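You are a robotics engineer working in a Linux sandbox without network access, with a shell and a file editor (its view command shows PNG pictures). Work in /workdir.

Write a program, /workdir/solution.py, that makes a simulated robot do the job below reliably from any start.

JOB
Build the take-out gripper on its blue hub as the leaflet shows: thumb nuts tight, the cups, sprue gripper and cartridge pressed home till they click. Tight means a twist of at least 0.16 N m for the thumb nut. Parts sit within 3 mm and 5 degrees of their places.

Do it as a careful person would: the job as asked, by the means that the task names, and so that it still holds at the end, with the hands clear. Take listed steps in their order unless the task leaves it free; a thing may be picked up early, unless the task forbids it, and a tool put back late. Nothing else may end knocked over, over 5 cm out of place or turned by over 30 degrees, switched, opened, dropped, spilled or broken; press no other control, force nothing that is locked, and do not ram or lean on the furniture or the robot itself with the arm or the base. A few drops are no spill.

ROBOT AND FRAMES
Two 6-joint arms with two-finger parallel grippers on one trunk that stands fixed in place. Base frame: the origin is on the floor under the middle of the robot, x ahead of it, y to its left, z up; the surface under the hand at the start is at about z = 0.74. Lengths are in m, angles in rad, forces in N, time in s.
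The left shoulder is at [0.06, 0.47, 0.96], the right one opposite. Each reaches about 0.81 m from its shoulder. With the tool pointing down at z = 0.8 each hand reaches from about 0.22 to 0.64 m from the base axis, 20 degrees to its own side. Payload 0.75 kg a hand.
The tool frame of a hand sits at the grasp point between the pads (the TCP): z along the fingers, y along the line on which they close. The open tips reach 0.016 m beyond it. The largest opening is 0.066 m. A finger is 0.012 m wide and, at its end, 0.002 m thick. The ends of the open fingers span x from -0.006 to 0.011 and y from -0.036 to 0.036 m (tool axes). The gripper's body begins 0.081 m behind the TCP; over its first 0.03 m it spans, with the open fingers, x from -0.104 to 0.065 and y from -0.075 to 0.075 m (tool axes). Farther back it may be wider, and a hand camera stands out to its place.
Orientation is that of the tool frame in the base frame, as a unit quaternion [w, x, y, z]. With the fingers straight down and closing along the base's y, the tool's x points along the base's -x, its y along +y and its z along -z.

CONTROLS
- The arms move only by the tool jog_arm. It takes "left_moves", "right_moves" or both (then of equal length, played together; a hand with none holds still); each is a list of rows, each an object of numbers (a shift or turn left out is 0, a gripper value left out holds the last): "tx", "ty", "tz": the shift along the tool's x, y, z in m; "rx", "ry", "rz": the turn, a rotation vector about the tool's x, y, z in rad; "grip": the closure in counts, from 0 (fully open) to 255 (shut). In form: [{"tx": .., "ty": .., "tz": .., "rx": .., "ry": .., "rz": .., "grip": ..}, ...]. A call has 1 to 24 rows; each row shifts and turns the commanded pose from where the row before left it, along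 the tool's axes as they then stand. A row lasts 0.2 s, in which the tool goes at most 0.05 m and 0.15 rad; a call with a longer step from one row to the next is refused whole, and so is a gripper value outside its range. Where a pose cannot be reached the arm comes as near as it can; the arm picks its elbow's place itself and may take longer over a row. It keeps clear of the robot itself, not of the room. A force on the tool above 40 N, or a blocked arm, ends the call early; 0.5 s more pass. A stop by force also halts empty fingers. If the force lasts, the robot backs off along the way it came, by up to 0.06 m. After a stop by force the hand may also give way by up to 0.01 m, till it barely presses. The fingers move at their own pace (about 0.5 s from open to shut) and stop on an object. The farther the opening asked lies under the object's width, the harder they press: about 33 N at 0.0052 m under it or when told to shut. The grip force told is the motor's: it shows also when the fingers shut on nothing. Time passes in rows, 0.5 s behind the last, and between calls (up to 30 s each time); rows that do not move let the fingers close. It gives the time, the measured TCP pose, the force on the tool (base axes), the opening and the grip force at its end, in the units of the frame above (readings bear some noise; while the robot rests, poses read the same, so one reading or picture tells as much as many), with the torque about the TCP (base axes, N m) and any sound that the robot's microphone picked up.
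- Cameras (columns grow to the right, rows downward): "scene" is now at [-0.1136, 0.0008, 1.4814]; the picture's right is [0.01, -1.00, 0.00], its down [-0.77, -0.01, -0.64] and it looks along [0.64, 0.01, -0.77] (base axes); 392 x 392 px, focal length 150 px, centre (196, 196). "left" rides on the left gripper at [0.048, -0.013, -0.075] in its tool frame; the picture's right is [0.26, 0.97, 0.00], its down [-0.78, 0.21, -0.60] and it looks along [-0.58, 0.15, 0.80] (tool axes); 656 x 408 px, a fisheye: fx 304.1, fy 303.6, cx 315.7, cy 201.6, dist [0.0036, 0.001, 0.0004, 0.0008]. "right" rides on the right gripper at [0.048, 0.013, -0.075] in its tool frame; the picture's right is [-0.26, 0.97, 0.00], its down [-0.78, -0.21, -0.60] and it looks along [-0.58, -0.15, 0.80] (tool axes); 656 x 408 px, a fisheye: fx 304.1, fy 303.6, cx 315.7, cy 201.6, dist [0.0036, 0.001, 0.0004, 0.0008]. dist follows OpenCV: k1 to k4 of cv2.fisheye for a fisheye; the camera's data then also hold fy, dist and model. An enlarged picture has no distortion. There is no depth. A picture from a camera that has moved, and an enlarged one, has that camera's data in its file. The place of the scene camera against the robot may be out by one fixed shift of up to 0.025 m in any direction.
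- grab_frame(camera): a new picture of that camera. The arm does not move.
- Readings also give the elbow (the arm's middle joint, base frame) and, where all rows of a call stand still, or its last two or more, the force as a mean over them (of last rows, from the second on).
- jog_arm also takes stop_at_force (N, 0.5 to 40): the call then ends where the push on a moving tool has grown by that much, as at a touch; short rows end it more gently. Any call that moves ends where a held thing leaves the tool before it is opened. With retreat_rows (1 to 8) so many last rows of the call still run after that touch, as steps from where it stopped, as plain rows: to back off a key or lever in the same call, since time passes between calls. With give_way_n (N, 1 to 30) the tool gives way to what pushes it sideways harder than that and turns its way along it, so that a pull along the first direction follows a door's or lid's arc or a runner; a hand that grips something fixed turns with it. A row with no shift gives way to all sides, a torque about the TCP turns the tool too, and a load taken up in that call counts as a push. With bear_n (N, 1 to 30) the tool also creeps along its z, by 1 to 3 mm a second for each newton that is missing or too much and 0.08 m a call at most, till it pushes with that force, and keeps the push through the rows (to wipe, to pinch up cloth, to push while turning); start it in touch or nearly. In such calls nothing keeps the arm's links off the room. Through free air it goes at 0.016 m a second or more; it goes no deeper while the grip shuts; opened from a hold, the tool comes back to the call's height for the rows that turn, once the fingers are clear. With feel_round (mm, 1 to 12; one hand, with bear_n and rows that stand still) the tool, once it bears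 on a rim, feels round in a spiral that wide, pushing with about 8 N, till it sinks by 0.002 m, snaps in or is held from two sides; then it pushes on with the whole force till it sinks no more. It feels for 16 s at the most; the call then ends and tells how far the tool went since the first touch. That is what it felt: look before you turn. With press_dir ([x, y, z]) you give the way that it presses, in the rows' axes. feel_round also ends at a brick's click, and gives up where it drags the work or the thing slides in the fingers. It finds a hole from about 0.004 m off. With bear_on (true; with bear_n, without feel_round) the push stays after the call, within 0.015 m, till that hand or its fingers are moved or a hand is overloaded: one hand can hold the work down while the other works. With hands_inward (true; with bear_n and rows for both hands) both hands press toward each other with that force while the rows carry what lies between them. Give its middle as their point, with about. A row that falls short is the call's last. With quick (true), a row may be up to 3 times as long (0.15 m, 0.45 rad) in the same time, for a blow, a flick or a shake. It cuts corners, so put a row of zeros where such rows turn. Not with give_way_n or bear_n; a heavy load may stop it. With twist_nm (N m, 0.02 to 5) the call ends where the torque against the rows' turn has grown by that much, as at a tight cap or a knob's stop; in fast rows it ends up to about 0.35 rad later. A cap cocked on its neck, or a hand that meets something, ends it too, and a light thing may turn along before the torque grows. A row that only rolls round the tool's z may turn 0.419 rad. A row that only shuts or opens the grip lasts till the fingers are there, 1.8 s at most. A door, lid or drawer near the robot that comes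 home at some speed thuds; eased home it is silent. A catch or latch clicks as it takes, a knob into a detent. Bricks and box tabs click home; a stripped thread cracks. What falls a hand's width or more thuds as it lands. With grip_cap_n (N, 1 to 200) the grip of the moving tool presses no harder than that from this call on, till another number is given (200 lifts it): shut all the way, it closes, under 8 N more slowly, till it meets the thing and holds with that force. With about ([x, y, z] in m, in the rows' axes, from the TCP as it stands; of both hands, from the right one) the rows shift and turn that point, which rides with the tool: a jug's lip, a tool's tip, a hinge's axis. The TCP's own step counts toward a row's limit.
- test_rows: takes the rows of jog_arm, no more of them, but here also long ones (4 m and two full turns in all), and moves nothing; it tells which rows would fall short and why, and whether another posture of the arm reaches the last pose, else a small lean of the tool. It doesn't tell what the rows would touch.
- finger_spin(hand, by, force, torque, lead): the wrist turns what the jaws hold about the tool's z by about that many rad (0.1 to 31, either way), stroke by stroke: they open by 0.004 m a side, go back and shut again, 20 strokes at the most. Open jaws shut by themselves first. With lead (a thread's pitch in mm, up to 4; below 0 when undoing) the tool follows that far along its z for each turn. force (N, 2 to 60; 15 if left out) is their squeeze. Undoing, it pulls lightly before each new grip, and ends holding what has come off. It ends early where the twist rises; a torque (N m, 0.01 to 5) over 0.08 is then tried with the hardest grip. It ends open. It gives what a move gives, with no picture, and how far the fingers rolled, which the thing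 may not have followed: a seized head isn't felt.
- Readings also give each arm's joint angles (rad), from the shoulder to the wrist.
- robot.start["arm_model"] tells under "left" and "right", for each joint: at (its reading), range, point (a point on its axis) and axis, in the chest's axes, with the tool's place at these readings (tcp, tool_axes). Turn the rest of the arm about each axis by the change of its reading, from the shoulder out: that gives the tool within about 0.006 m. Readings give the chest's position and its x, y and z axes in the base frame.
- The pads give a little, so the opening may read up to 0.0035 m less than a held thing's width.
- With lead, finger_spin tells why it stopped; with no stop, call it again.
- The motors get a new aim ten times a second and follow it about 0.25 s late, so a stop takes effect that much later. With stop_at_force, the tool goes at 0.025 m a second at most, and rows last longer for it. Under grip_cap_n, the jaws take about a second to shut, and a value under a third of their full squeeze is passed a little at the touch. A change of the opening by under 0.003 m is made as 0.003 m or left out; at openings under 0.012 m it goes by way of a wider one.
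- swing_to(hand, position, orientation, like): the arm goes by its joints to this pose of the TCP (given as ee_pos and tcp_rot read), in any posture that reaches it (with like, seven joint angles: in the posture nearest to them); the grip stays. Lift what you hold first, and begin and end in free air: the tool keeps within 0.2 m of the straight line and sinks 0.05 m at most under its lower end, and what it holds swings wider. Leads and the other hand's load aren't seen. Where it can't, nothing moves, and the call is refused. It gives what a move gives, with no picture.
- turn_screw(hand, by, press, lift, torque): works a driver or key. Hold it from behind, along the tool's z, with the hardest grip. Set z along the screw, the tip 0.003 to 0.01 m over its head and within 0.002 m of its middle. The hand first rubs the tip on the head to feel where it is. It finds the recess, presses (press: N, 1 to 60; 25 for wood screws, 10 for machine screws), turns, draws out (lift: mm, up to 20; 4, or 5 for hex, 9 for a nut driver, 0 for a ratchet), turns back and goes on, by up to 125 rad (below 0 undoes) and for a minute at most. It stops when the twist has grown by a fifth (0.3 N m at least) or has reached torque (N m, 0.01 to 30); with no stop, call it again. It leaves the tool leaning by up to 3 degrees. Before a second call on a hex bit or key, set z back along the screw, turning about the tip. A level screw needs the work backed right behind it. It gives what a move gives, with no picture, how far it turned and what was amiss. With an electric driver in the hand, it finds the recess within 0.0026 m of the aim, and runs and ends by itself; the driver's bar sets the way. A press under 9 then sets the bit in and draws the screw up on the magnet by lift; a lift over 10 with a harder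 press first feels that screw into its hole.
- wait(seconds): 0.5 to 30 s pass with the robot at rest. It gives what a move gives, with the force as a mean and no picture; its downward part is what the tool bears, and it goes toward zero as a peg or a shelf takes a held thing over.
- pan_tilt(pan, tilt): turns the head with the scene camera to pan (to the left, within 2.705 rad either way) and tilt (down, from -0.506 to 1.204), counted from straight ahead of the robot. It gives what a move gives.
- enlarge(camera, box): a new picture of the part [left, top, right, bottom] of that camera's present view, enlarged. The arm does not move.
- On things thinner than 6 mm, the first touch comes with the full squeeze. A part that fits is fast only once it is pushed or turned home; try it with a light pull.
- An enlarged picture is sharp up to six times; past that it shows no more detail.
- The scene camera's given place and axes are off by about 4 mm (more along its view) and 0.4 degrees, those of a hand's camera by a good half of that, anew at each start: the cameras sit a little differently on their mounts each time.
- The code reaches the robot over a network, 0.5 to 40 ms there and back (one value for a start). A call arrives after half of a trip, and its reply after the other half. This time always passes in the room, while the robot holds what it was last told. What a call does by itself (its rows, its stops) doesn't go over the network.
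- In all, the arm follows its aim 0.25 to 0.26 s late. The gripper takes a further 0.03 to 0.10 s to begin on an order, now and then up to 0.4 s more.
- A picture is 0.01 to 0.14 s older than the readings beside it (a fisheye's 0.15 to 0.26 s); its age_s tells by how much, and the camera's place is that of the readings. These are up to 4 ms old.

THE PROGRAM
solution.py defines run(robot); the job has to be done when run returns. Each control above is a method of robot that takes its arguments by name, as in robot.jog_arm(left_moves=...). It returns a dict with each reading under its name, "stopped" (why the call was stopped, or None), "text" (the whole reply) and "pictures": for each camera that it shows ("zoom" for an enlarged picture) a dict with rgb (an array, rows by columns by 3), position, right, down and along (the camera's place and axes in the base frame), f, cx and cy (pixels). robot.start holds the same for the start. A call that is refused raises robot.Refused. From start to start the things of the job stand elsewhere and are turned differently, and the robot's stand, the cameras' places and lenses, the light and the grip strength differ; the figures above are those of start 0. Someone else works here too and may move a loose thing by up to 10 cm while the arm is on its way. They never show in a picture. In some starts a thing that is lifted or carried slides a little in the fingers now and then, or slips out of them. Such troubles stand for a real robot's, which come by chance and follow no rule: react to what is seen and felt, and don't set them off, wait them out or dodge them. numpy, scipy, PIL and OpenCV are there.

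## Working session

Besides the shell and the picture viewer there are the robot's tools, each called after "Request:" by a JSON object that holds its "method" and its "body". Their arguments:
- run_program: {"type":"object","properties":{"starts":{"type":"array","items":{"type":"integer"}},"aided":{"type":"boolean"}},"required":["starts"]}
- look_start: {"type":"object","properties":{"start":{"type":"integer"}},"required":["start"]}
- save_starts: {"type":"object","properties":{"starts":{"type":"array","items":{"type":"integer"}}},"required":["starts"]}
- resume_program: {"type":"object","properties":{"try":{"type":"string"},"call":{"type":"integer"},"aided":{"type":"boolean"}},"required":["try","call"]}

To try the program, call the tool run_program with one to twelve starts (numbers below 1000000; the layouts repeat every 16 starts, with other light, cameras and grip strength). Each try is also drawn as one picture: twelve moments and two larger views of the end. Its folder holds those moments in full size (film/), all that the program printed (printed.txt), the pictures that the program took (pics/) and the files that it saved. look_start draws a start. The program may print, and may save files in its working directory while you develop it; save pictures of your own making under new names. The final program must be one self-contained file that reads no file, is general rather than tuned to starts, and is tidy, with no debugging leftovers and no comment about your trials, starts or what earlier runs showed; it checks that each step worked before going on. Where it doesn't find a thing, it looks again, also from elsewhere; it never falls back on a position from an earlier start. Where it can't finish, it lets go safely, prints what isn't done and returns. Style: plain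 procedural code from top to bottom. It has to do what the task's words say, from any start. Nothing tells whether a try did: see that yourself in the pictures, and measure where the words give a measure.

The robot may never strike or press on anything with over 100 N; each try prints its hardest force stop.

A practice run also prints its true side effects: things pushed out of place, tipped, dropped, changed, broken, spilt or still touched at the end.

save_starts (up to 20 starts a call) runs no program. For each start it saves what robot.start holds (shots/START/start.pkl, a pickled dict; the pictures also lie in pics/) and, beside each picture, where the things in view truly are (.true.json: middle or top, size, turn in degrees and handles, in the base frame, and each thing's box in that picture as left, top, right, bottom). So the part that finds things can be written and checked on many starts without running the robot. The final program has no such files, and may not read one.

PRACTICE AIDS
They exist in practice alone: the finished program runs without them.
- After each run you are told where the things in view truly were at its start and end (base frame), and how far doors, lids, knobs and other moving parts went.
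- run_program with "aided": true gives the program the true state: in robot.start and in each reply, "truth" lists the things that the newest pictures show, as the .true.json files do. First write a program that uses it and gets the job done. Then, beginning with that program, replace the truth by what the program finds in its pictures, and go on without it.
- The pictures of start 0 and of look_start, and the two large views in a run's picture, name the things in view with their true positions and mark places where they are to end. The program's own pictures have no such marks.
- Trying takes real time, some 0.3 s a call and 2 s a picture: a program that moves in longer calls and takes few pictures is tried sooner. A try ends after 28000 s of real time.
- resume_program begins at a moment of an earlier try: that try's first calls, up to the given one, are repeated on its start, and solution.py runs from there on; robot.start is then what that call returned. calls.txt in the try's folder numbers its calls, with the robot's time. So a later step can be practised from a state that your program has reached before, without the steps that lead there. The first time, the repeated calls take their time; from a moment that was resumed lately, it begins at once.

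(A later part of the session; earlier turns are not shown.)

Request:
{"method": "run_program", "body": {"starts": [60,61,62,63,64,65,66,67,68,69,70,71], "aided": true}}

```text
start 60: the program ran to its end; ended at 294 s after 240 calls; force stops 0; side effects: none; picture: runs/033_start60/film.png
truly, at the start (base frame, m): cup rail middle [0.537, 0.135, 0.771], turned -96.0 degrees; cup rail middle [0.616, 0.133, 0.771], turned -92.0 degrees; thumb nut middle [0.48, 0.183, 0.747], turned -74.0 degrees; suction cup middle [0.543, -0.195, 0.763], turned -104.0 degrees; suction cup middle [0.527, -0.257, 0.763], turned -104.0 degrees; thumb nut middle [0.38, 0.04, 0.747], turned -58.0 degrees; suction cup middle [0.605, -0.211, 0.763], turned -104.0 degrees; suction cup middle [0.589, -0.273, 0.763], turned -104.0 degrees; sprue gripper middle [0.359, -0.115, 0.78], turned -81.0 degrees; vacuum cartridge middle [0.369, -0.182, 0.771], turned -81.0 degrees; parts block middle [0.364, -0.149, 0.749], turned -81.0 degrees; peg board middle [0.566, -0.234, 0.748], turned -104.0 degrees; scrap tray middle [0.525, 0.44, 0.755], turned -90.0 degrees
truly, at the end (base frame, m): cup rail middle [0.557, -0.065, 0.837], turned -90.0 degrees; cup rail middle [0.616, 0.133, 0.771], turned -92.0 degrees; thumb nut middle [0.48, 0.183, 0.747], turned -74.0 degrees; thumb nut middle [0.557, -0.065, 0.839], turned -58.0 degrees; sprue gripper middle [0.359, -0.115, 0.78], turned -81.0 degrees; vacuum cartridge middle [0.369, -0.182, 0.771], turned -81.0 degrees; scrap tray middle [0.525, 0.44, 0.755], turned -90.0 degrees; filter block middle [0.485, 0.565, 0.749], turned -90.0 degrees; parts block middle [0.364, -0.149, 0.749], turned -81.0 degrees; peg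 board middle [0.566, -0.234, 0.748], turned -104.0 degrees; clogged filter middle [0.615, 0.565, 0.765], turned -90.0 degrees
[240] The take-out gripper is built.

start 61: the program ran to its end; ended at 394 s after 294 calls; force stops 0; side effects: none; picture: runs/033_start61/film.png
truly, at the start (base frame, m): cup rail middle [0.533, 0.111, 0.771], turned -87.0 degrees; cup rail middle [0.588, 0.175, 0.771], turned -98.0 degrees; thumb nut middle [0.413, 0.111, 0.747], turned -58.0 degrees; suction cup middle [0.535, -0.262, 0.763], turned -110.0 degrees; suction cup middle [0.513, -0.322, 0.763], turned -110.0 degrees; thumb nut middle [0.366, -0.009, 0.747], turned -105.0 degrees; suction cup middle [0.595, -0.284, 0.763], turned -110.0 degrees; suction cup middle [0.573, -0.345, 0.763], turned -110.0 degrees; sprue gripper middle [0.395, -0.227, 0.78], turned -120.0 degrees; vacuum cartridge middle [0.362, -0.286, 0.771], turned -120.0 degrees; parts block middle [0.378, -0.256, 0.749], turned -120.0 degrees; peg board middle [0.554, -0.303, 0.748], turned -110.0 degrees
truly, at the end (base frame, m): cup rail middle [0.557, -0.065, 0.837], turned -90.0 degrees; cup rail middle [0.588, 0.175, 0.771], turned -98.0 degrees; thumb nut middle [0.413, 0.111, 0.747], turned -58.0 degrees; suction cup middle [0.513, -0.322, 0.763], turned -110.0 degrees; thumb nut middle [0.259, 0.56, 0.752], turned -67.0 degrees; sprue gripper middle [0.395, -0.227, 0.78], turned -120.0 degrees; vacuum cartridge middle [0.362, -0.286, 0.771], turned -120.0 degrees; parts block middle [0.378, -0.256, 0.749], turned -120.0 degrees; filter middle [0.485, 0.565, 0.771], turned -90.0 degrees; scrap tray middle [0.525, 0.44, 0.755], turned -90.0 degrees; filter block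 middle [0.485, 0.565, 0.749], turned -90.0 degrees; peg board middle [0.554, -0.303, 0.748], turned -110.0 degrees
[155] Trying again: the right hand was stopped: the held thing left the tool.
[237] Trying again: the thumb nut is not where it was.
[274] Trying again: the right hand was stopped: the held thing left the tool.
[294] The take-out gripper is built.

start 62: the program ran to its end; ended at 672 s after 487 calls; force stops 0; side effects: vacuum cartridge is still touched; picture: runs/033_start62/film.png
truly, at the start (base frame, m): cup rail middle [0.498, 0.12, 0.771], turned -90.0 degrees; cup rail middle [0.587, 0.087, 0.771], turned -95.0 degrees; thumb nut middle [0.559, 0.194, 0.747], turned -65.0 degrees; suction cup middle [0.515, -0.299, 0.763], turned -73.0 degrees; suction cup middle [0.534, -0.36, 0.763], turned -73.0 degrees; thumb nut middle [0.342, -0.007, 0.747], turned -112.0 degrees; suction cup middle [0.577, -0.28, 0.763], turned -73.0 degrees; suction cup middle [0.595, -0.342, 0.763], turned -73.0 degrees; sprue gripper middle [0.432, -0.208, 0.78], turned -101.0 degrees; vacuum cartridge middle [0.419, -0.275, 0.771], turned -101.0 degrees; filter middle [0.485, 0.565, 0.771], turned -90.0 degrees; parts block middle [0.425, -0.241, 0.749], turned -101.0 degrees; filter block middle [0.485, 0.565, 0.749], turned -90.0 degrees; peg board middle [0.555, -0.32, 0.748], turned -73.0 degrees; clogged filter middle [0.615, 0.565, 0.765], turned -90.0 degrees; scrap tray middle [0.525, 0.44, 0.755], turned -90.0 degrees
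truly, at the end (base frame, m): cup rail middle [0.557, -0.065, 0.837], turned -89.0 degrees; cup rail middle [0.587, 0.087, 0.771], turned -95.0 degrees; thumb nut middle [0.559, 0.194, 0.747], turned -65.0 degrees; suction cup middle [0.515, -0.299, 0.763], turned -73.0 degrees; suction cup middle [0.533, -0.36, 0.763], turned -73.0 degrees; thumb nut middle [0.342, -0.007, 0.747], turned -112.0 degrees; suction cup middle [0.595, -0.342, 0.763], turned -73.0 degrees; sprue gripper middle [0.515, -0.065, 0.828], turned -90.0 degrees; vacuum cartridge middle [0.314, 0.026, 0.783], turned -37.0 degrees; parts block middle [0.423, -0.243, 0.749], turned -101.0 degrees; peg board middle [0.555, -0.32, 0.748], turned -73.0 degrees; gripper leaflet middle [0.757, 0.052, 0.873], turned -93.0 degrees
[214] Trying again: the right hand was stopped: the held thing left the tool.
[377] Trying again: the right hand was stopped: the held thing left the tool.
[419] Trying again: the right hand was stopped: the held thing left the tool.
[445] Trying again: the vacuum cartridge is not where it was.
[476] Trying again: it found no way there; nothing moved.
[477] While setting it down: it found no way there; nothing moved.
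[478] While setting it down: it found no way there; nothing moved.
[478] Stopped: it found no way there; nothing moved. Not done: vacuum cartridge.
[479] While setting it down: it found no way there; nothing moved.
[480] While setting it down: it found no way there; nothing moved.
[480] The hands are not clear: it found no way there; nothing moved.

start 63: the program ran to its end; ended at 2007 s after 1340 calls; force stops 0; side effects: none; picture: runs/033_start63/film.png
truly, at the start (base frame, m): cup rail middle [0.407, 0.14, 0.771], turned -101.0 degrees; cup rail middle [0.584, 0.076, 0.771], turned -58.0 degrees; thumb nut middle [0.474, 0.187, 0.747], turned -111.0 degrees; suction cup middle [0.578, -0.268, 0.763], turned -105.0 degrees; suction cup middle [0.562, -0.33, 0.763], turned -105.0 degrees; thumb nut middle [0.352, 0.001, 0.747], turned -84.0 degrees; suction cup middle [0.64, -0.284, 0.763], turned -105.0 degrees; suction cup middle [0.624, -0.346, 0.763], turned -105.0 degrees; sprue gripper middle [0.418, -0.215, 0.78], turned -54.0 degrees; vacuum cartridge middle [0.458, -0.27, 0.771], turned -54.0 degrees; parts block middle [0.438, -0.242, 0.749], turned -54.0 degrees; peg board middle [0.601, -0.307, 0.748], turned -105.0 degrees
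truly, at the end (base frame, m): 
[224] Trying again: the right hand was stopped: the held thing left the tool.
[268] Trying again: the right hand was stopped: the held thing left the tool.
[297] Trying again: the suction cup does not show in its seat.
[484] Trying again: the right hand was stopped: the held thing left the tool.
[527] Trying again: the right hand was stopped: the held thing left the tool.
[722] Trying again: the right hand was stopped: the held thing left the tool.
[764] Trying again: the right hand was stopped: the held thing left the tool.
[789] Trying again: the vacuum cartridge is not where it was.
[1336] GAVE UP the vacuum cartridge could not be fitted
[1340] The take-out gripper is built.

start 64: the program ran to its end; ended at 1164 s after 629 calls; force stops 0; side effects: none; picture: runs/033_start64/film.png
truly, at the start (base frame, m): cup rail middle [0.547, 0.144, 0.771], turned -85.0 degrees; cup rail middle [0.592, 0.13, 0.771], turned -87.0 degrees; thumb nut middle [0.424, 0.143, 0.747], turned -73.0 degrees; suction cup middle [0.513, -0.211, 0.763], turned -86.0 degrees; suction cup middle [0.518, -0.275, 0.763], turned -86.0 degrees; thumb nut middle [0.487, 0.082, 0.747], turned -64.0 degrees; suction cup middle [0.577, -0.207, 0.763], turned -86.0 degrees; suction cup middle [0.582, -0.271, 0.763], turned -86.0 degrees; sprue gripper middle [0.375, -0.142, 0.78], turned -89.0 degrees; vacuum cartridge middle [0.376, -0.21, 0.771], turned -89.0 degrees; parts block middle [0.376, -0.176, 0.749], turned -89.0 degrees; peg board middle [0.547, -0.241, 0.748], turned -86.0 degrees
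truly, at the end (base frame, m): cup rail middle [0.557, -0.064, 0.837], turned -90.0 degrees; cup rail middle [0.592, 0.13, 0.771], turned -87.0 degrees; thumb nut middle [0.557, -0.065, 0.833], turned 163.0 degrees; suction cup middle [0.513, -0.211, 0.763], turned -86.0 degrees; suction cup middle [0.518, -0.275, 0.763], turned -86.0 degrees; thumb nut middle [0.464, 0.293, 0.747], turned 0.0 degrees; sprue gripper middle [0.375, -0.142, 0.78], turned -89.0 degrees; vacuum cartridge middle [0.376, -0.21, 0.771], turned -89.0 degrees; parts block middle [0.376, -0.176, 0.749], turned -89.0 degrees; filter middle [0.485, 0.565, 0.771], turned -90.0 degrees; scrap tray middle [0.525, 0.44, 0.755], turned -90.0 degrees; filter block middle [0.485, 0.565, 0.749], turned -90.0 degrees; peg board middle [0.547, -0.241, 0.748], turned -86.0 degrees
[116] Trying again: the left hand was stopped: the held thing left the tool.
[156] Trying again: the left hand was stopped: the held thing left the tool.
[195] Trying again: the left hand was stopped: the held thing left the tool.
[219] Trying again: the cup rail is not where it was.
[386] Trying again: the right hand was stopped: the held thing left the tool.
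[427] Trying again: the left hand was stopped: the held thing left the tool.
[448] Trying again: the thumb nut is not where it was.
[475] Trying again: the thumb nut is not where it was.
[513] Trying again: it is not clear how the thumb nut lies.
[571] Trying again: the left hand was stopped: the held thing left the tool.
[629] The take-out gripper is built.

start 65: the program ran to its end; ended at 369 s after 288 calls; force stops 0; side effects: none; picture: runs/033_start65/film.png
truly, at the start (base frame, m): cup rail middle [0.408, 0.115, 0.771], turned -93.0 degrees; cup rail middle [0.574, 0.17, 0.771], turned -60.0 degrees; thumb nut middle [0.459, 0.183, 0.747], turned -91.0 degrees; suction cup middle [0.498, -0.185, 0.763], turned -86.0 degrees; suction cup middle [0.503, -0.249, 0.763], turned -86.0 degrees; thumb nut middle [0.486, 0.082, 0.747], turned -71.0 degrees; suction cup middle [0.562, -0.18, 0.763], turned -86.0 degrees; suction cup middle [0.567, -0.244, 0.763], turned -86.0 degrees; sprue gripper middle [0.345, -0.186, 0.78], turned -72.0 degrees; vacuum cartridge middle [0.365, -0.251, 0.771], turned -72.0 degrees; parts block middle [0.355, -0.219, 0.749], turned -72.0 degrees; peg board middle [0.532, -0.215, 0.748], turned -86.0 degrees
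truly, at the end (base frame, m): cup rail middle [0.557, -0.066, 0.837], turned -90.0 degrees; cup rail middle [0.574, 0.17, 0.771], turned -60.0 degrees; thumb nut middle [0.332, 0.098, 0.747], turned 139.0 degrees; suction cup middle [0.498, -0.185, 0.763], turned -86.0 degrees; suction cup middle [0.503, -0.249, 0.763], turned -86.0 degrees; thumb nut middle [0.557, -0.065, 0.839], turned -111.0 degrees; sprue gripper middle [0.345, -0.186, 0.78], turned -72.0 degrees; vacuum cartridge middle [0.365, -0.251, 0.771], turned -72.0 degrees; parts block middle [0.355, -0.219, 0.749], turned -72.0 degrees; filter middle [0.485, 0.565, 0.771], turned -90.0 degrees; scrap tray middle [0.525, 0.44, 0.755], turned -90.0 degrees; filter block middle [0.485, 0.565, 0.749], turned -90.0 degrees; peg board middle [0.532, -0.215, 0.748], turned -86.0 degrees
[170] Trying again: the left hand was stopped: the held thing left the tool.
[212] Trying again: the left hand was stopped: the held thing left the tool.
[288] The take-out gripper is built.

start 66: the program ran to its end; ended at 1451 s after 801 calls; force stops 0; side effects: rail nut on the floor; picture: runs/033_start66/film.png
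truly, at the start (base frame, m): cup rail middle [0.527, 0.109, 0.771], turned -92.0 degrees; cup rail middle [0.574, 0.119, 0.771], turned -96.0 degrees; thumb nut middle [0.563, 0.216, 0.747], turned -123.0 degrees; suction cup middle [0.529, -0.275, 0.763], turned -89.0 degrees; suction cup middle [0.53, -0.339, 0.763], turned -89.0 degrees; thumb nut middle [0.35, 0.025, 0.747], turned -60.0 degrees; suction cup middle [0.593, -0.275, 0.763], turned -89.0 degrees; suction cup middle [0.593, -0.339, 0.763], turned -89.0 degrees; sprue gripper middle [0.391, -0.199, 0.78], turned -77.0 degrees; vacuum cartridge middle [0.407, -0.265, 0.771], turned -77.0 degrees; parts block middle [0.399, -0.232, 0.749], turned -77.0 degrees; peg board middle [0.561, -0.307, 0.748], turned -89.0 degrees
truly, at the end (base frame, m): cup rail middle [0.557, -0.066, 0.837], turned -90.0 degrees; cup rail middle [0.478, 0.009, 0.754], turned -146.0 degrees; thumb nut middle [-0.482, 2.289, 0.007], turned -10.0 degrees; thumb nut middle [0.557, -0.065, 0.839], turned -162.0 degrees; sprue gripper middle [0.391, -0.199, 0.78], turned -77.0 degrees; vacuum cartridge middle [0.407, -0.265, 0.771], turned -77.0 degrees; parts block middle [0.399, -0.232, 0.749], turned -77.0 degrees; filter middle [0.485, 0.565, 0.771], turned -90.0 degrees; scrap tray middle [0.525, 0.44, 0.755], turned -90.0 degrees; filter block middle [0.485, 0.565, 0.749], turned -90.0 degrees; peg board middle [0.561, -0.307, 0.748], turned -89.0 degrees
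[115] Trying again: the left hand was stopped: the held thing left the tool.
[155] Trying again: the left hand was stopped: the held thing left the tool.
[235] Trying again: the right hand was stopped: the held thing left the tool.
[327] Trying again: the right hand was stopped: the held thing left the tool.
[367] Trying again: the left hand was stopped: the held thing left the tool.
[389] Trying again: the thumb nut is not where it was.
[407] Trying again: the thumb nut is not where it was.
[478] Trying again: the right hand was stopped: the held thing left the tool.
[587] Trying again: the left hand cannot reach its next pose.
[587] While setting it down: there is no free spot for the thumb nut.
[587] While setting it down: there is no free spot for the thumb nut.
[801] The take-out gripper is built.

start 67: the program ran to its end; ended at 1148 s after 720 calls; force stops 0; side effects: none; picture: runs/033_start67/film.png
truly, at the start (base frame, m): cup rail middle [0.538, 0.148, 0.771], turned -100.0 degrees; cup rail middle [0.591, 0.136, 0.771], turned -96.0 degrees; thumb nut middle [0.383, 0.169, 0.747], turned -113.0 degrees; suction cup middle [0.588, -0.274, 0.763], turned -66.0 degrees; suction cup middle [0.614, -0.332, 0.763], turned -66.0 degrees; thumb nut middle [0.399, -0.003, 0.747], turned -121.0 degrees; suction cup middle [0.646, -0.248, 0.763], turned -66.0 degrees; suction cup middle [0.672, -0.306, 0.763], turned -66.0 degrees; sprue gripper middle [0.424, -0.145, 0.78], turned -74.0 degrees; vacuum cartridge middle [0.443, -0.21, 0.771], turned -74.0 degrees; parts block middle [0.434, -0.178, 0.749], turned -74.0 degrees; gripper leaflet middle [0.737, 0.024, 0.873], turned -92.0 degrees
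truly, at the end (base frame, m): cup rail middle [0.557, -0.065, 0.837], turned -89.0 degrees; cup rail middle [0.591, 0.136, 0.771], turned -96.0 degrees; thumb nut middle [0.383, 0.169, 0.747], turned -113.0 degrees; suction cup middle [0.587, -0.273, 0.763], turned -66.0 degrees; suction cup middle [0.613, -0.332, 0.763], turned -66.0 degrees; thumb nut middle [0.399, -0.003, 0.747], turned -121.0 degrees; suction cup middle [0.611, -0.161, 0.753], turned -59.0 degrees; sprue gripper middle [0.294, -0.036, 0.75], turned -130.0 degrees; vacuum cartridge middle [0.599, -0.072, 0.831], turned -33.0 degrees; scrap tray middle [0.525, 0.44, 0.755], turned -90.0 degrees; parts block middle [0.406, -0.198, 0.749], turned -91.0 degrees; filter block middle [0.485, 0.565, 0.749], turned -90.0 degrees; clogged filter middle [0.615, 0.565, 0.765], turned -90.0 degrees; peg board middle [0.63, -0.289, 0.748], turned -66.0 degrees
[208] Trying again: the right hand was stopped: the held thing left the tool.
[307] Trying again: the right hand was stopped: the held thing left the tool.
[348] Trying again: the right hand was stopped: the held thing left the tool.
[377] Trying again: the sprue gripper does not show in its seat.
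[437] Trying again: it found no way there; nothing moved.
[457] Trying again: the right hand was stopped: stopped (right hand): the arm was blocked (hand on the robot's body); the commanded pose is now the measured one.
[480] Trying again: the right hand was stopped: stopped (right hand): the arm was blocked (hand on the robot's body); the commanded pose is now the measured one.
[496] Trying again: it found no way there; nothing moved.
[517] Trying again: the right hand was stopped: stopped (right hand): the arm was blocked (hand on the robot's body); the commanded pose is now the measured one.
[533] Trying again: it found no way there; nothing moved.
[551] Trying again: it found no way there; nothing moved.
[555] GAVE UP sprue gripper
[584] Trying again: the right hand was stopped: the held thing left the tool.
[601] Trying again: there is no way to take a vacuum cartridge.
[639] Trying again: the right hand was stopped: the held thing left the tool.
[667] Trying again: the vacuum cartridge does not show in its seat.
[694] Trying again: there is no way to take a vacuum cartridge.
[709] Trying again: there is no way to take a vacuum cartridge.
[716] Trying again: there is no way to take a vacuum cartridge.
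[716] GAVE UP vacuum cartridge
[716] The take-out gripper is built.

start 68: the program ran to its end; ended at 870 s after 457 calls; force stops 0; side effects: rail nut on the floor; picture: runs/033_start68/film.png
truly, at the start (base frame, m): cup rail middle [0.504, 0.171, 0.771], turned -85.0 degrees; cup rail middle [0.65, 0.051, 0.771], turned -81.0 degrees; thumb nut middle [0.581, 0.197, 0.747], turned -119.0 degrees; suction cup middle [0.498, -0.277, 0.763], turned -63.0 degrees; suction cup middle [0.527, -0.334, 0.763], turned -63.0 degrees; thumb nut middle [0.441, 0.133, 0.747], turned -128.0 degrees; suction cup middle [0.555, -0.247, 0.763], turned -63.0 degrees; suction cup middle [0.584, -0.305, 0.763], turned -63.0 degrees; sprue gripper middle [0.378, -0.165, 0.78], turned -106.0 degrees; vacuum cartridge middle [0.359, -0.23, 0.771], turned -106.0 degrees; parts block middle [0.368, -0.198, 0.749], turned -106.0 degrees; peg board middle [0.541, -0.291, 0.748], turned -63.0 degrees
truly, at the end (base frame, m): cup rail middle [0.557, -0.065, 0.838], turned -90.0 degrees; cup rail middle [0.553, 0.037, 0.778], turned -102.0 degrees; thumb nut middle [-0.012, 0.326, 0.007], turned -24.0 degrees; thumb nut middle [0.441, 0.133, 0.747], turned -128.0 degrees; sprue gripper middle [0.378, -0.165, 0.78], turned -106.0 degrees; vacuum cartridge middle [0.359, -0.23, 0.771], turned -106.0 degrees; parts block middle [0.368, -0.198, 0.749], turned -106.0 degrees; filter middle [0.485, 0.565, 0.771], turned -90.0 degrees; scrap tray middle [0.525, 0.44, 0.755], turned -90.0 degrees; filter block middle [0.485, 0.565, 0.749], turned -90.0 degrees; peg board middle [0.541, -0.291, 0.748], turned -63.0 degrees
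[117] Trying again: the left hand was stopped: the held thing left the tool.
[157] Trying again: the left hand was stopped: the held thing left the tool.
[178] Trying again: the cup rail is not where it was.
[214] Trying again: the left hand was stopped: the held thing left the tool.
[234] Trying again: the cup rail is not where it was.
[252] Trying again: the cup rail is not where it was.
[346] Trying again: the left hand was stopped: the held thing left the tool.
[386] Trying again: the left hand was stopped: the held thing left the tool.
[407] Trying again: the thumb nut is not where it was.
[439] Trying again: the right hand was stopped: the held thing left the tool.
[457] The take-out gripper is built.

start 69: the program ran to its end; ended at 1503 s after 719 calls; force stops 0; side effects: none; picture: runs/033_start69/film.png
truly, at the start (base frame, m): cup rail middle [0.522, 0.172, 0.771], turned -102.0 degrees; cup rail middle [0.612, 0.065, 0.771], turned -78.0 degrees; thumb nut middle [0.374, 0.056, 0.747], turned -102.0 degrees; suction cup middle [0.51, -0.218, 0.763], turned -113.0 degrees; suction cup middle [0.485, -0.277, 0.763], turned -113.0 degrees; thumb nut middle [0.476, 0.037, 0.747], turned -105.0 degrees; suction cup middle [0.569, -0.243, 0.763], turned -113.0 degrees; suction cup middle [0.544, -0.302, 0.763], turned -113.0 degrees; sprue gripper middle [0.344, -0.224, 0.78], turned -72.0 degrees; vacuum cartridge middle [0.365, -0.288, 0.771], turned -72.0 degrees; parts block middle [0.355, -0.256, 0.749], turned -72.0 degrees; peg board middle [0.527, -0.26, 0.748], turned -113.0 degrees
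truly, at the end (base frame, m): cup rail middle [0.557, -0.065, 0.837], turned -90.0 degrees; cup rail middle [0.612, 0.065, 0.771], turned -78.0 degrees; thumb nut middle [0.528, -0.07, 0.818], turned -94.0 degrees; thumb nut middle [0.312, -0.066, 0.747], turned -83.0 degrees; sprue gripper middle [0.344, -0.224, 0.78], turned -72.0 degrees; vacuum cartridge middle [0.365, -0.288, 0.771], turned -72.0 degrees; parts block middle [0.355, -0.256, 0.749], turned -72.0 degrees; scrap tray middle [0.525, 0.44, 0.755], turned -90.0 degrees; filter block middle [0.485, 0.565, 0.749], turned -90.0 degrees; peg board middle [0.527, -0.26, 0.748], turned -113.0 degrees
[163] Trying again: the right hand was stopped: the held thing left the tool.
[204] Trying again: the right hand was stopped: the held thing left the tool.
[230] Trying again: the cup rail is not where it was.
[270] Trying again: the fingers missed the cup rail.
[318] Trying again: the left hand was stopped: the held thing left the tool.
[342] Trying again: the cup rail is not where it was.
[473] Trying again: the right hand was stopped: the held thing left the tool.
[520] Trying again: the left hand was stopped: the held thing left the tool.
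[554] Trying again: the fingers missed the thumb nut.
[582] Trying again: the fingers missed the thumb nut.
[614] Trying again: the fingers missed the thumb nut.
[643] Trying again: the fingers missed the thumb nut.
[709] Trying again: the left hand was stopped: the held thing left the tool.
[719] GAVE UP thumb nut
[719] The take-out gripper is built.

start 70: the program ran to its end; ended at 529 s after 387 calls; force stops 0; side effects: none; picture: runs/033_start70/film.png
truly, at the start (base frame, m): cup rail middle [0.503, 0.13, 0.771], turned -92.0 degrees; cup rail middle [0.668, 0.081, 0.771], turned -118.0 degrees; thumb nut middle [0.344, 0.132, 0.747], turned -102.0 degrees; suction cup middle [0.547, -0.226, 0.763], turned -90.0 degrees; suction cup middle [0.547, -0.29, 0.763], turned -90.0 degrees; thumb nut middle [0.443, 0.088, 0.747], turned -80.0 degrees; suction cup middle [0.611, -0.226, 0.763], turned -90.0 degrees; suction cup middle [0.611, -0.29, 0.763], turned -90.0 degrees; sprue gripper middle [0.346, -0.192, 0.78], turned -107.0 degrees; vacuum cartridge middle [0.326, -0.257, 0.771], turned -107.0 degrees; parts block middle [0.336, -0.225, 0.749], turned -107.0 degrees; peg board middle [0.579, -0.258, 0.748], turned -90.0 degrees
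truly, at the end (base frame, m): cup rail middle [0.557, -0.065, 0.837], turned -90.0 degrees; cup rail middle [0.668, 0.081, 0.771], turned -118.0 degrees; thumb nut middle [0.557, -0.065, 0.839], turned -101.0 degrees; suction cup middle [0.547, -0.226, 0.763], turned -90.0 degrees; suction cup middle [0.547, -0.29, 0.763], turned -90.0 degrees; thumb nut middle [0.443, 0.088, 0.747], turned -80.0 degrees; sprue gripper middle [0.346, -0.192, 0.78], turned -107.0 degrees; vacuum cartridge middle [0.326, -0.257, 0.771], turned -107.0 degrees; parts block middle [0.336, -0.225, 0.749], turned -107.0 degrees; filter middle [0.485, 0.565, 0.771], turned -90.0 degrees; scrap tray middle [0.525, 0.44, 0.755], turned -90.0 degrees; filter block middle [0.485, 0.565, 0.749], turned -90.0 degrees; peg board middle [0.579, -0.258, 0.748], turned -90.0 degrees; clogged filter middle [0.615, 0.565, 0.765], turned -90.0 degrees
[121] Trying again: the left hand was stopped: the held thing left the tool.
[205] Trying again: the right hand was stopped: the held thing left the tool.
[247] Trying again: the right hand was stopped: the held thing left the tool.
[276] Trying again: the cup rail does not show in its seat.
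[387] The take-out gripper is built.

start 71: the program ran to its end; ended at 743 s after 469 calls; force stops 0; side effects: none; picture: runs/033_start71/film.png
truly, at the start (base frame, m): cup rail middle [0.537, 0.129, 0.771], turned -105.0 degrees; cup rail middle [0.657, 0.116, 0.771], turned -101.0 degrees; thumb nut middle [0.412, 0.097, 0.747], turned -62.0 degrees; suction cup middle [0.504, -0.291, 0.763], turned -70.0 degrees; suction cup middle [0.526, -0.351, 0.763], turned -70.0 degrees; thumb nut middle [0.546, 0.032, 0.747], turned -102.0 degrees; suction cup middle [0.565, -0.27, 0.763], turned -70.0 degrees; suction cup middle [0.586, -0.33, 0.763], turned -70.0 degrees; sprue gripper middle [0.402, -0.226, 0.78], turned -106.0 degrees; vacuum cartridge middle [0.383, -0.291, 0.771], turned -106.0 degrees; parts block middle [0.392, -0.258, 0.749], turned -106.0 degrees; peg board middle [0.545, -0.31, 0.748], turned -70.0 degrees
truly, at the end (base frame, m): cup rail middle [0.557, -0.064, 0.837], turned -90.0 degrees; cup rail middle [0.654, 0.05, 0.75], turned 45.0 degrees; thumb nut middle [0.557, -0.065, 0.839], turned -42.0 degrees; suction cup middle [0.526, -0.351, 0.763], turned -70.0 degrees; thumb nut middle [0.562, 0.053, 0.747], turned -112.0 degrees; sprue gripper middle [0.402, -0.226, 0.78], turned -106.0 degrees; vacuum cartridge middle [0.383, -0.291, 0.771], turned -106.0 degrees; parts block middle [0.392, -0.258, 0.749], turned -106.0 degrees; filter middle [0.485, 0.565, 0.771], turned -90.0 degrees; scrap tray middle [0.525, 0.44, 0.755], turned -90.0 degrees; filter block middle [0.485, 0.565, 0.749], turned -90.0 degrees; peg board middle [0.545, -0.31, 0.748], turned -70.0 degrees
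[121] Trying again: the left hand was stopped: the held thing left the tool.
[162] Trying again: the right hand was stopped: the held thing left the tool.
[191] Trying again: the cup rail does not show in its seat.
[314] Trying again: the right hand was stopped: the held thing left the tool.
[469] The take-out gripper is built.
```

```bash
cd /workdir; cat > dev/sum.sh <<'E'
#!/bin/bash
# compact story of a run
sed -n '/CHECKPOINT 0/,$p' /workdir/runs/$1/dbg.txt | grep -E "DROP|TRUTH|found|lost|^plan|locate|SAY|closed|^down|grip |seat |REFUSED|CHECKP|way out" | sed -e 's/^plan \([a-z ]*\) \[.*)\] /plan \1 /' -e 's/  */ /g' -e 's/Trying again: //' -e 's/\.\([0-9]\)[0-9]\([] ]\)/.\1\2/g' | awk -v a=${2:-0} '{print}' | cut -c1-150
E
chmod +x dev/sum.sh; dev/sum.sh 033_start64 | grep -v "grip \|closed\|^down" | head -120
```

```text
CHECKPOINT 0 85 120.7 real 233 cpu 48
 TRUTH [([32.0, 209.0, 31.0], -85.0, 0), ([77.0, 195.0, 31.0], -87.0, 0)]
plan cup rail left m7.8 y44 t0>0 h-5>-70 start [0.0 0.2] goal [-0.1 0.1 0. ]
 [98] locate cup rail 0.9 [ 0.2 0.3 -1.4 0. 0. 0.1]
 [102] locate cup rail 0.9 [ 0.3 -0.1 0.2 0. 0. -0.0]
DROP 112 cup rail left wild [-24.5 160. 42.5 -19.8 -14.0 -13.5]
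SAY [116] the left hand was stopped: the held thing left the tool.
 lost cup rail 0.0 [ 30.6 208.3 -1.2 0. 0. 4.7]
 lost thumb nut 0.1 [-24.6 154.6 0. 0. 0. -0. ]
 found cup rail 0.9 [-16.7 148.1 10.5 16.4 89.8 -16.6]
 found thumb nut 1.0 [-53.2 145.8 0. 0. 0. -0. ]
 TRUTH [([13.0, 137.0, 10.0], -111.0, 90), ([77.0, 195.0, 31.0], -87.0, 0)]
plan cup rail left m6.5 y0 t12>12 h-111>-70 start [-0.0 0.1] goal [-0.1 0.1 0.0]
 [139] locate cup rail 0.9 [ 1.8 -0.3 0.4 -0.0 -0.7 0.2]
 [143] locate cup rail 0.9 [-0.1 0.0 -0.0 0.1 -0.4 -0.3]
DROP 152 cup rail left [-17.3 149.3 35.2 16.2 88.6 -16.8]
SAY [156] the left hand was stopped: the held thing left the tool.
 TRUTH [([12.0, 139.0, 10.0], -112.0, 90), ([77.0, 195.0, 31.0], -87.0, 0)]
plan cup rail left m7.0 y0 t6>6 h-111>-70 start [-0.0 0.1] goal [-0.1 0.1 0.0]
 [178] locate cup rail 0.9 [ 0.1 1.1 -2.1 0.7 0.3 0.1]
 [182] locate cup rail 0.9 [-0.2 0.7 -1.1 0.0 -0.0 -0.0]
DROP 191 cup rail left [-100.6 125.6 38.5 -0.4 90.0 1.0]
SAY [195] the left hand was stopped: the held thing left the tool.
 TRUTH [([-70.0, 128.0, 10.0], -90.0, 90), ([77.0, 195.0, 31.0], -87.0, 0)]
plan cup rail left m7.0 y0 t6>6 h-112>-70 start [-0.0 0.1] goal [-0.1 0.1 0.0]
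 [219] locate cup rail 0.0 [ 0.2 1.7 0.2 -1.6 1.4 1.4]
SAY [219] the cup rail is not where it was.
 found cup rail 0.8 [-102.7 129.0 11.1 1.1 89.3 0.4]
 TRUTH [([-70.0, 128.0, 10.0], -90.0, 90), ([77.0, 195.0, 31.0], -87.0, 0)]
plan cup rail left m7.6 y0 t-1>0 h-90>-70 start [-0.1 0.1] goal [-0.1 0.1 0.0]
 [233] locate cup rail 0.9 [ 2.8 -1.7 0.6 0.0 0.3 -1.6]
 [237] locate cup rail 0.9 [-0.7 0.1 0.0 0.0 0.0 0.2]
 TRUTH [([-134.0, 115.0, 10.0], -70.0, 90), ([77.0, 195.0, 31.0], -87.0, 0)]
plan cup rail left m3.0 y44 t-43>48 h21>-100 start [-0.1 0.1 ] goal [-0.1 0.0 0. ]
 [273] locate cup rail 0.9 [ 2.0 0.5 -0.6 0.4 -1.1 -0.4 ]
 [277] locate cup rail 0.9 [-0.0 -0.3 0.6 -0.0 -0.1 -0.1 ]
 TRUTH [([-162.0, 14.0, 31.0], 170.0, 0), ([77.0, 195.0, 31.0], -87.0, 0)]
plan cup rail right m2.3 y0 t27>27 h-10>90 start [-0.1 0.0] goal [0.0 0. 0.0]
 [314] locate cup rail 0.9 [ 1.3 0.6 -2. 0. 0. -0.0]
 [318] locate cup rail 0.7 [ 0.1 -0.3 0.5 0. 0. -0.0]
 [352] seat cup rail 0.9 [ 0.6 1.2 -1.0 0. 0. 0.0]
CHECKPOINT 1 352 None real 1200 cpu 302
 TRUTH [([-91.0, 208.0, 7.0], -73.0, 0), ([-53.0, 146.0, 7.0], 0.0, 0)]
plan thumb nut right m3.3 y0 t30>30 h60>80 start [-0.0 0.1] goal [0.0 0. 0.0]
 [369] locate thumb nut 0.8 [-2.5 0.0 1.6 0. 0. 0. ]
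 [373] locate thumb nut 0.8 [ 0.2 0.1 -1.4 0. 0. 0. ]
DROP 382 thumb nut right [ 20.2 28.0 137.1 -1.0 1.7 74.5]
SAY [386] the right hand was stopped: the held thing left the tool.
 lost thumb nut 0.1 [39.5 -5.5 86. 0. 0. 80.0]
 found thumb nut 0.9 [-55.6 354.3 0. 0. 0. -0. ]
 TRUTH [([-93.0, 210.0, 7.0], -63.0, 0), ([-51.0, 358.0, 7.0], 0.0, 180)]
plan thumb nut left m8.0 y0 t0>0 h-40>-60 start [-0.0 0.2] goal [-0.1 0.1 0. ]
 [409] locate thumb nut 0.8 [-0.5 0.0 0.0 0. 0. -0. ]
 [413] locate thumb nut 0.8 [ 0.1 -0.1 -0.0 0. 0. 0. ]
DROP 423 thumb nut left wild [-126.8 177.0 27.8 3.7 17.5 -46.5]
SAY [427] the left hand was stopped: the held thing left the tool.
 TRUTH [([-159.0, 213.0, 7.0], 151.0, 180), ([-51.0, 358.0, 7.0], 0.0, 180)]
plan thumb nut left m8.0 y0 t0>0 h-40>-60 start [-0.0 0.2] goal [-0.1 0.1 0. ]
 [448] locate thumb nut 0.0 [0. 0. 0. 0. 0. 0.]
SAY [448] the thumb nut is not where it was.
 found thumb nut 0.8 [-159.7 212.0 3.9 33.1 25.2 -104.0]
 TRUTH [([-159.0, 213.0, 7.0], 151.0, 180), ([-51.0, 358.0, 7.0], 0.0, 180)]
plan thumb nut left m6.1 y0 t-18>18 h-107>-60 start [-0.1 0.2] goal [-0.1 0.0 0. ]
 [466] locate thumb nut 0.9 [ -6.6 -0.2 8.5 -124.8 92.4 -37.1]
plan thumb nut left m-0.5 y0 t-37>54 h-50>-0 start [-0.1 0.2] goal [-0.1 0.0 0.0]
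 [471] locate thumb nut 0.8 [-0.0 0.7 0.5 3.0 -0. 0.0]
 [475] locate thumb nut 0.0 [ 0. 0. 0. -0. 0. -0.]
SAY [475] the thumb nut is not where it was.
 found thumb nut 0.9 [-88.7 158.2 0. 0. 0. -0. ]
 TRUTH [([-159.0, 213.0, 7.0], 151.0, 180), ([-51.0, 358.0, 7.0], 0.0, 180)]
plan thumb nut right m3.7 y0 t27>27 h60>80 start [-0.0 0.1] goal [0.0 0. 0.0]
 [493] locate thumb nut 0.6 [-2.7 -1.7 -5.9 0. 0. -0. ]
 [497] locate thumb nut 0.8 [ -0.7 -0.1 21.0 -88.2 -152.8 2.2]
plan thumb nut left m-0.1 y0 t-32>54 h-120>-0 start [-0.0 0.1] goal [-0.1 0.0 0.0]
 [507] locate thumb nut 0.7 [ 1.2 -0.1 0.4 -2.5 4.8 0.0]
plan thumb nut left m-0.7 y0 t-28>60 h20>-0 start [-0.0 0.1] goal [-0.1 0.0 0.0]
 [513] locate thumb nut 0.7 [-2.0 0.3 0.9 -4.8 17.1 0.1]
SAY [513] it is not clear how the thumb nut lies.
 TRUTH [([-159.0, 213.0, 7.0], 151.0, 180), ([-51.0, 358.0, 7.0], 0.0, 180)]
plan thumb nut left m-2.1 y0 t-29>48 h-151>-0 start [-0.0 0.1] goal [-0.1 0.0 0.0]
 [531] locate thumb nut 0.7 [ -3.2 -0.2 1.6 -41.2 0.3 -144.0]
plan thumb nut left m-0.6 y0 t-20>54 h18>-0 start [-0.0 0.1] goal [-0.1 0.0 0.0]
 [537] locate thumb nut 0.6 [ 4.2 1.0 3.6 -1.1 -8.6 0.1]
 [541] locate thumb nut 0.7 [-4.1 -1.4 -3.4 -3.0 4.1 0.6]
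DROP 567 thumb nut left wild [-136.0 95.2 29.8 -19.9 128.9 -5.5]
SAY [571] the left hand was stopped: the held thing left the tool.
 lost thumb nut 0.0 [-90.3 154.3 13.1 -24.8 158.5 12.5]
 found thumb nut 0.9 [-103.8 93.2 0. 0. 0. -0. ]
 TRUTH [([-100.0, 94.0, 7.0], 163.0, 180), ([-51.0, 358.0, 7.0], 0.0, 180)]
plan thumb nut right m5.1 y0 t18>18 h60>60 start [-0.1 0.0] goal [0.0 0. 0.0]
 [594] locate thumb nut 0.7 [ 1.5 -3.2 -6.2 0. 0. 0. ]
 [598] locate thumb nut 0.6 [ 0.0 -0.2 -0.2 0. 0. -0. ]
SAY [629] The take-out gripper is built.
```

```bash
cd /workdir; for s in 68 69 ; do echo "=== $s"; dev/sum.sh 033_start$s | grep -v "grip \|^down\|CHECKP\|way out" | sed 's/ start \[.*//' | cut -c1-110 ; done | head -170
```

```text
=== 68
 TRUTH [([-11.0, 236.0, 31.0], -85.0, 0), ([135.0, 116.0, 31.0], -81.0, 0)]
plan cup rail left m7.8 y44 t0>0 h-15>-80
 [98] locate cup rail 0.9 [-0.9 -0.8 -0.8 0. 0. 0.2]
 [102] locate cup rail 0.9 [ 0.1 0.1 0.2 0. 0. -0.0]
closed 0.0133 32.9 [ 0.4 -0.1 1.6 ] [ 0.3 -0.4 -0.5]
DROP 113 cup rail left [ -11.8 236.4 15.7 -0.5 0.2 -174.8 ]
SAY [117] the left hand was stopped: the held thing left the tool.
 TRUTH [([-10.0, 236.0, 31.0], -85.0, 0), ([135.0, 116.0, 31.0], -81.0, 0)]
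plan cup rail left m7.8 y44 t0>0 h-15>-80
 [140] locate cup rail 0.9 [-0.1 -0.6 -0.1 0. 0. 0.2]
 [144] locate cup rail 0.9 [ 0.0 -0.0 -0.0 0. 0. 0.0]
closed 0.0133 33.2 [ 0.2 -0.0 0.8] [ 3.8 -3. 0.0]
DROP 153 cup rail left [-108.6 154.9 30.3 0.1 -0.0 141.8]
SAY [157] the left hand was stopped: the held thing left the tool.
 TRUTH [([-112.0, 151.0, 40.0], -130.0, 8), ([135.0, 116.0, 31.0], -81.0, 0)]
plan cup rail left m7.8 y44 t0>0 h-15>-80
 [178] locate cup rail 0.0 [0. 0. 0. 0. 0. 0.]
SAY [178] the cup rail is not where it was.
 found cup rail 0.7 [143.0 98.3 18. 0. 0. 142.6]
 TRUTH [([-112.0, 151.0, 40.0], -130.0, 8), ([135.0, 116.0, 31.0], -81.0, 0)]
plan cup rail left m5.0 y44 t30>30 h-31>-100
 [196] locate cup rail 0.9 [ 0.6 -0.1 0.2 0. 0. -0.0]
 [200] locate cup rail 0.9 [ 0.1 0.0 0.2 0. 0. -0.0]
closed 0.0131 33.0 [ 0.8 -0.3 -0.2 ] [ 3.0 -2.3 4.0]
DROP 210 cup rail left wild [ 35.7 100.1 63.3 -17.4 7.7 -19.9]
SAY [214] the left hand was stopped: the held thing left the tool.
 TRUTH [([-112.0, 151.0, 40.0], -130.0, 8), ([38.0, 102.0, 38.0], -102.0, 5)]
plan cup rail left m5.0 y44 t30>30 h-31>-100
 [234] locate cup rail 0.0 [ 1.4 -2.5 0.3 0. 0. 1.0]
SAY [234] the cup rail is not where it was.
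 TRUTH [([-112.0, 151.0, 40.0], -130.0, 8), ([38.0, 102.0, 38.0], -102.0, 5)]
plan cup rail left m1.1 y44 t51>51 h-57>-80
 [252] locate cup rail 0.0 [ 2.1 4.7 -0.4 0. 0. 2.0]
SAY [252] the cup rail is not where it was.
 lost thumb nut 0.2 [-74.3 197.0 0. 0. 0. -0. ]
 found cup rail 0.9 [-109.7 153.4 8.8 7.2 -3.1 -39.6]
 found cup rail 0.7 [ 25.9 89.9 19.4 -3.4 24.2 157.1]
 TRUTH [([-112.0, 151.0, 40.0], -130.0, 8), ([38.0, 102.0, 38.0], -102.0, 5)]
plan cup rail right m1.9 y0 t35>27 h50>90
 [269] locate cup rail 0.8 [-1.4 2.0 0.2 -0. -0. -0. ]
 [273] locate cup rail 0.8 [ 0.4 -0.1 0.6 -0. -0.0 -0.0]
closed 0.0197 32.9 [ 0.1 -0.1 -1.0] [-0.8 -0.3 3.7]
 [306] seat cup rail 0.9 [ 1.0 0.0 -0.7 0. 0. -0.0]
 found thumb nut 1.0 [-73.9 197.9 0. 0. 0. -0. ]
 TRUTH [([66.0, 262.0, 7.0], -119.0, 0), ([-74.0, 198.0, 7.0], -128.0, 0)]
plan thumb nut left m8.0 y0 t0>0 h-30>-60
 [323] locate thumb nut 0.7 [0.7 0.8 1.1 0. 0. 0. ]
 [327] locate thumb nut 0.7 [-0.4 0.0 -0.5 0. 0. -0. ]
closed 0.0227 32.7 [-0.1 -0.1 -0.7] [ 2.2 -1.8 3.9]
DROP 342 thumb nut left [-38.2 186.7 32.4 -0.2 -0.5 -44.3]
SAY [346] the left hand was stopped: the held thing left the tool.
 lost thumb nut 0.0 [ 65.9 262.1 0.6 0. 0. -30. ]
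 found thumb nut 1.0 [-39.8 187.3 0. 0. 0. -0. ]
 TRUTH [([-40.0, 188.0, 7.0], -133.0, 0), ([-74.0, 198.0, 7.0], -128.0, 0)]
plan thumb nut left m8.0 y0 t0>0 h-40>-60
 [369] locate thumb nut 0.7 [-0.1 0.4 0.9 0. 0. -0. ]
 [373] locate thumb nut 0.8 [ 0.0 0.2 -0.2 0. 0. 0. ]
closed 0.0227 32.9 [-0.5 0.6 -0.3] [-4.2 3.7 0.7]
DROP 382 thumb nut left [-161.6 104.2 16.3 -0.3 -0.2 -60.0]
SAY [386] the left hand was stopped: the held thing left the tool.
 TRUTH [([-162.0, 105.0, 7.0], -154.0, 0), ([-74.0, 198.0, 7.0], -128.0, 0)]
plan thumb nut left m8.0 y0 t0>0 h-40>-60
 [407] locate thumb nut 0.0 [0. 0. 0. 0. 0. 0.]
SAY [407] the thumb nut is not where it was.
 found thumb nut 1.0 [-162.2 104.9 0. 0. 0. -0. ]
 TRUTH [([-162.0, 105.0, 7.0], -154.0, 0), ([-74.0, 198.0, 7.0], -128.0, 0)]
plan thumb nut right m5.0 y0 t18>18 h60>60
 [421] locate thumb nut 0.8 [ 0.8 0.7 1.5 0. 0. -0. ]
 [425] locate thumb nut 0.8 [-0.0 0.7 -0.1 0. 0. 0. ]
closed 0.0227 33.3 [ 0.0 -0.3 -0.8] [0.8 0.6 0. ]
DROP 435 thumb nut right wild [-98.7 65.4 66.7 11.6 22.0 65.9]
SAY [439] the right hand was stopped: the held thing left the tool.
 TRUTH [([-527.0, 391.0, -733.0], -24.0, 180), ([-74.0, 198.0, 7.0], -128.0, 0)]
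SAY [457] The take-out gripper is built.
=== 69
 TRUTH [([7.0, 237.0, 31.0], -102.0, 0), ([97.0, 130.0, 31.0], -78.0, 0)]
plan cup rail left m7.9 y44 t0>0 h-32>-80
 [98] locate cup rail 0.9 [ 0.2 -0.8 -1.2 0. 0. 0.3]
 [102] locate cup rail 0.9 [ 0.1 0.0 0.0 0. 0. -0.0]
closed 0.0133 31.7 [ 0.2 -0.0 -0.0] [ 3.8 -2.8 0.2 ]
 TRUTH [([-240.0, 158.0, 31.0], -150.0, 0), ([97.0, 130.0, 31.0], -78.0, 0)]
plan cup rail right m2.0 y0 t30>30 h30>90
 [144] locate cup rail 0.9 [-0.3 1.6 -0.5 0. 0. 0.1]
 [148] locate cup rail 0.8 [-0.1 -0.5 0.3 0. 0. -0.0]
closed 0.0196 32.0 [ 0.4 -0.6 -0.4] [ 0.0 -0.4 2.7]
DROP 159 cup rail right [-145.3 99.1 42.9 -13.0 -0.0 -47.0]
SAY [163] the right hand was stopped: the held thing left the tool.
 lost cup rail 0.1 [42.8 1.4 66. 0. 0. -1.6 ]
 lost thumb nut 0.2 [-138.9 131.2 0. 0. 0. 0. ]
 found cup rail 0.8 [-124.6 98.0 12.5 45.0 82.9 -41.2]
 found thumb nut 1.0 [-137.3 139.9 0. 0. 0. -0. ]
 TRUTH [([-106.0, 72.0, 10.0], -146.0, 90), ([97.0, 130.0, 31.0], -78.0, 0)]
plan cup rail right m7.3 y0 t8>6 h35>90
 [186] locate cup rail 0.9 [ 3.7 1.1 1.0 0.7 -1.7 -1.3]
 [190] locate cup rail 0.9 [-0.5 -0.0 -0.0 0.0 0.1 -0.2]
closed 0.0 32.0 [ 0.3 -0.4 0.7] [ 0.4 0.6 -0.2]
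DROP 200 cup rail right wild [-204.0 129.6 38.4 10.0 71.4 -23.7]
SAY [204] the right hand was stopped: the held thing left the tool.
 TRUTH [([-171.0, 119.0, 16.0], -106.0, 78), ([97.0, 130.0, 31.0], -78.0, 0)]
plan cup rail right m-2.6 y44 t30>-60 h124>120
 [230] locate cup rail 0.0 [ 0.9 -3.3 0.1 -1.4 4.5 1.7 ]
SAY [230] the cup rail is not where it was.
 found cup rail 0.8 [-201.5 128.0 10.0 10.6 78.1 -13.3]
 TRUTH [([-171.0, 119.0, 16.0], -106.0, 78), ([97.0, 130.0, 31.0], -78.0, 0)]
plan cup rail left m-0.8 y44 t-19>60 h-16>-120
 [248] locate cup rail 0.9 [ 1.4 -0.7 0.1 0.0 -0.7 0.0]
 [252] locate cup rail 0.8 [ 0.0 0.0 -0.6 0.1 -0.2 0.2]
closed 0.0 25.4 [ 0.7 -0.1 0.5] [-2.6 2.9 1.6 ]
SAY [270] the fingers missed the cup rail.
 TRUTH [([-168.0, 127.0, 10.0], -99.0, 90), ([97.0, 130.0, 31.0], -78.0, 0)]
plan cup rail left m-1.1 y44 t-18>60 h-16>-120
 [290] locate cup rail 0.9 [ 0.0 4.9 1.1 -6.7 12.0 0.5]
 [294] locate cup rail 0.9 [ 0.0 -0.1 -0.2 0.0 -0.4 0.0]
plan cup rail left m7.6 y0 t1>0 h-99>-90
 [300] locate cup rail 0.9 [-0.0 -0.4 0.5 0.1 0.5 -0.7 ]
 [304] locate cup rail 0.9 [ 0.3 -0.1 0.1 -0.1 -1.1 -0.4]
closed 0.0 31.5 [ 0.1 0.1 -0.4] [ 2.0 -3.6 -0.4]
DROP 314 cup rail left wild [-222.2 150.1 30.3 -2.6 79.4 -10.0]
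SAY [318] the left hand was stopped: the held thing left the tool.
 TRUTH [([-191.0, 148.0, 10.0], -96.0, 90), ([97.0, 130.0, 31.0], -78.0, 0)]
plan cup rail left m-3.6 y44 t-29>60 h-9>-120
 [342] locate cup rail 0.1 [-0.7 -0.0 -3.4 -1.8 -2.4 -3.0]
SAY [342] the cup rail is not where it was.
 found cup rail 0.9 [-222.6 151.2 10.9 4.6 90.8 -5.4]
 TRUTH [([-191.0, 148.0, 10.0], -96.0, 90), ([97.0, 130.0, 31.0], -78.0, 0)]
plan cup rail left m2.8 y44 t-43>48 h-6>-100
 [359] locate cup rail 0.9 [ 2.6 0.5 -0.9 -0.2 -1.0 0.5]
 [363] locate cup rail 0.9 [-0.6 -0.4 0.2 -0.0 -0.0 -0.1]
closed 0.0133 32.3 [-0.7 0.8 -0.8] [-5.0 4.1 1.1]
 TRUTH [([-167.0, 16.0, 31.0], 170.0, 0), ([97.0, 130.0, 31.0], -78.0, 0)]
plan cup rail right m1.9 y0 t30>30 h-10>90
 [400] locate cup rail 0.9 [-0.4 1.1 -0.7 0. 0. 0.1]
 [404] locate cup rail 0.8 [ 0.2 -0.6 0.5 0. 0. -0.0]
closed 0.0196 31.9 [-0.1 -0.4 -0.1] [0.4 0.9 2.7]
 [438] seat cup rail 0.9 [ 0.3 -0.0 -0.7 0. 0. 0.3]
 TRUTH [([-138.0, 135.0, 7.0], -113.0, 0), ([-39.0, 102.0, 7.0], -105.0, 0)]
plan thumb nut right m5.0 y0 t18>18 h60>60
 [455] locate thumb nut 0.8 [-0.0 0.6 1.6 0. 0. 0. ]
 [459] locate thumb nut 0.8 [ 0.7 -0.6 -1.5 0. 0. -0. ]
closed 0.0227 31.6 [0.5 0.6 0.0] [-0.9 -1.7 0.6]
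DROP 469 thumb nut right wild [ 7.8 18.7 96.0 -3.8 -10.9 56.3]
SAY [473] the right hand was stopped: the held thing left the tool.
 lost thumb nut 0.0 [25.9 0.6 86. 0. 0. 60. ]
 found thumb nut 0.9 [-59.0 99.9 23.3 -3.4 96.5 3.5 ]
 TRUTH [([13.0, -5.0, 78.0], -94.0, 90), ([-39.0, 102.0, 7.0], -105.0, 0)]
plan thumb nut left m4.4 y0 t6>6 h-10>-60
 [496] locate thumb nut 0.9 [-0.5 0.1 0.5 0. 0. 0. ]
 [500] locate thumb nut 0.8 [ 0.1 -0.0 -0.3 0. 0. -0. ]
closed 0.0227 32.3 [ 0.0 -0.5 -0.5] [-0.0 -0.0 1.5 ]
DROP 516 thumb nut left wild [-38.5 102.2 27.7 -18.9 11.7 -12.9]
SAY [520] the left hand was stopped: the held thing left the tool.
 TRUTH [([13.0, -5.0, 78.0], -94.0, 90), ([-49.0, 71.0, 12.0], 85.0, 152)]
plan thumb nut right m1.7 y0 t24>24 h20>70
closed 0.0 25.3 [-0.0 0.6 0.5] [-4.0 -6.3 1.3]
SAY [554] the fingers missed the thumb nut.
 TRUTH [([13.0, -5.0, 78.0], -94.0, 90), ([-49.0, 71.0, 12.0], 85.0, 152)]
plan thumb nut right m1.7 y0 t24>24 h20>70
closed 0.0 25.5 [-0.3 -0.7 0.2] [ 3.1 4.4 -1.8]
SAY [582] the fingers missed the thumb nut.
 TRUTH [([13.0, -5.0, 78.0], -94.0, 90), ([-49.0, 71.0, 12.0], 85.0, 152)]
plan thumb nut right m1.7 y0 t24>24 h20>70
closed 0.0 25.2 [-1.0 -0.3 -0.6] [ 2.0 2.2 -2.0]
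SAY [614] the fingers missed the thumb nut.
 TRUTH [([13.0, -5.0, 78.0], -94.0, 90), ([-49.0, 71.0, 12.0], 85.0, 152)]
plan thumb nut right m1.7 y0 t24>24 h20>70
closed 0.0 24.9 [ 0.0 -0.2 0.3] [ 5.1 7.4 -2.3]
SAY [643] the fingers missed the thumb nut.
 lost thumb nut 0.0 [-39.4 101.5 0.1 0. 0. 20. ]
 lost thumb nut 0.0 [-59.0 99.9 23.3 -3.4 96.5 3.5 ]
```

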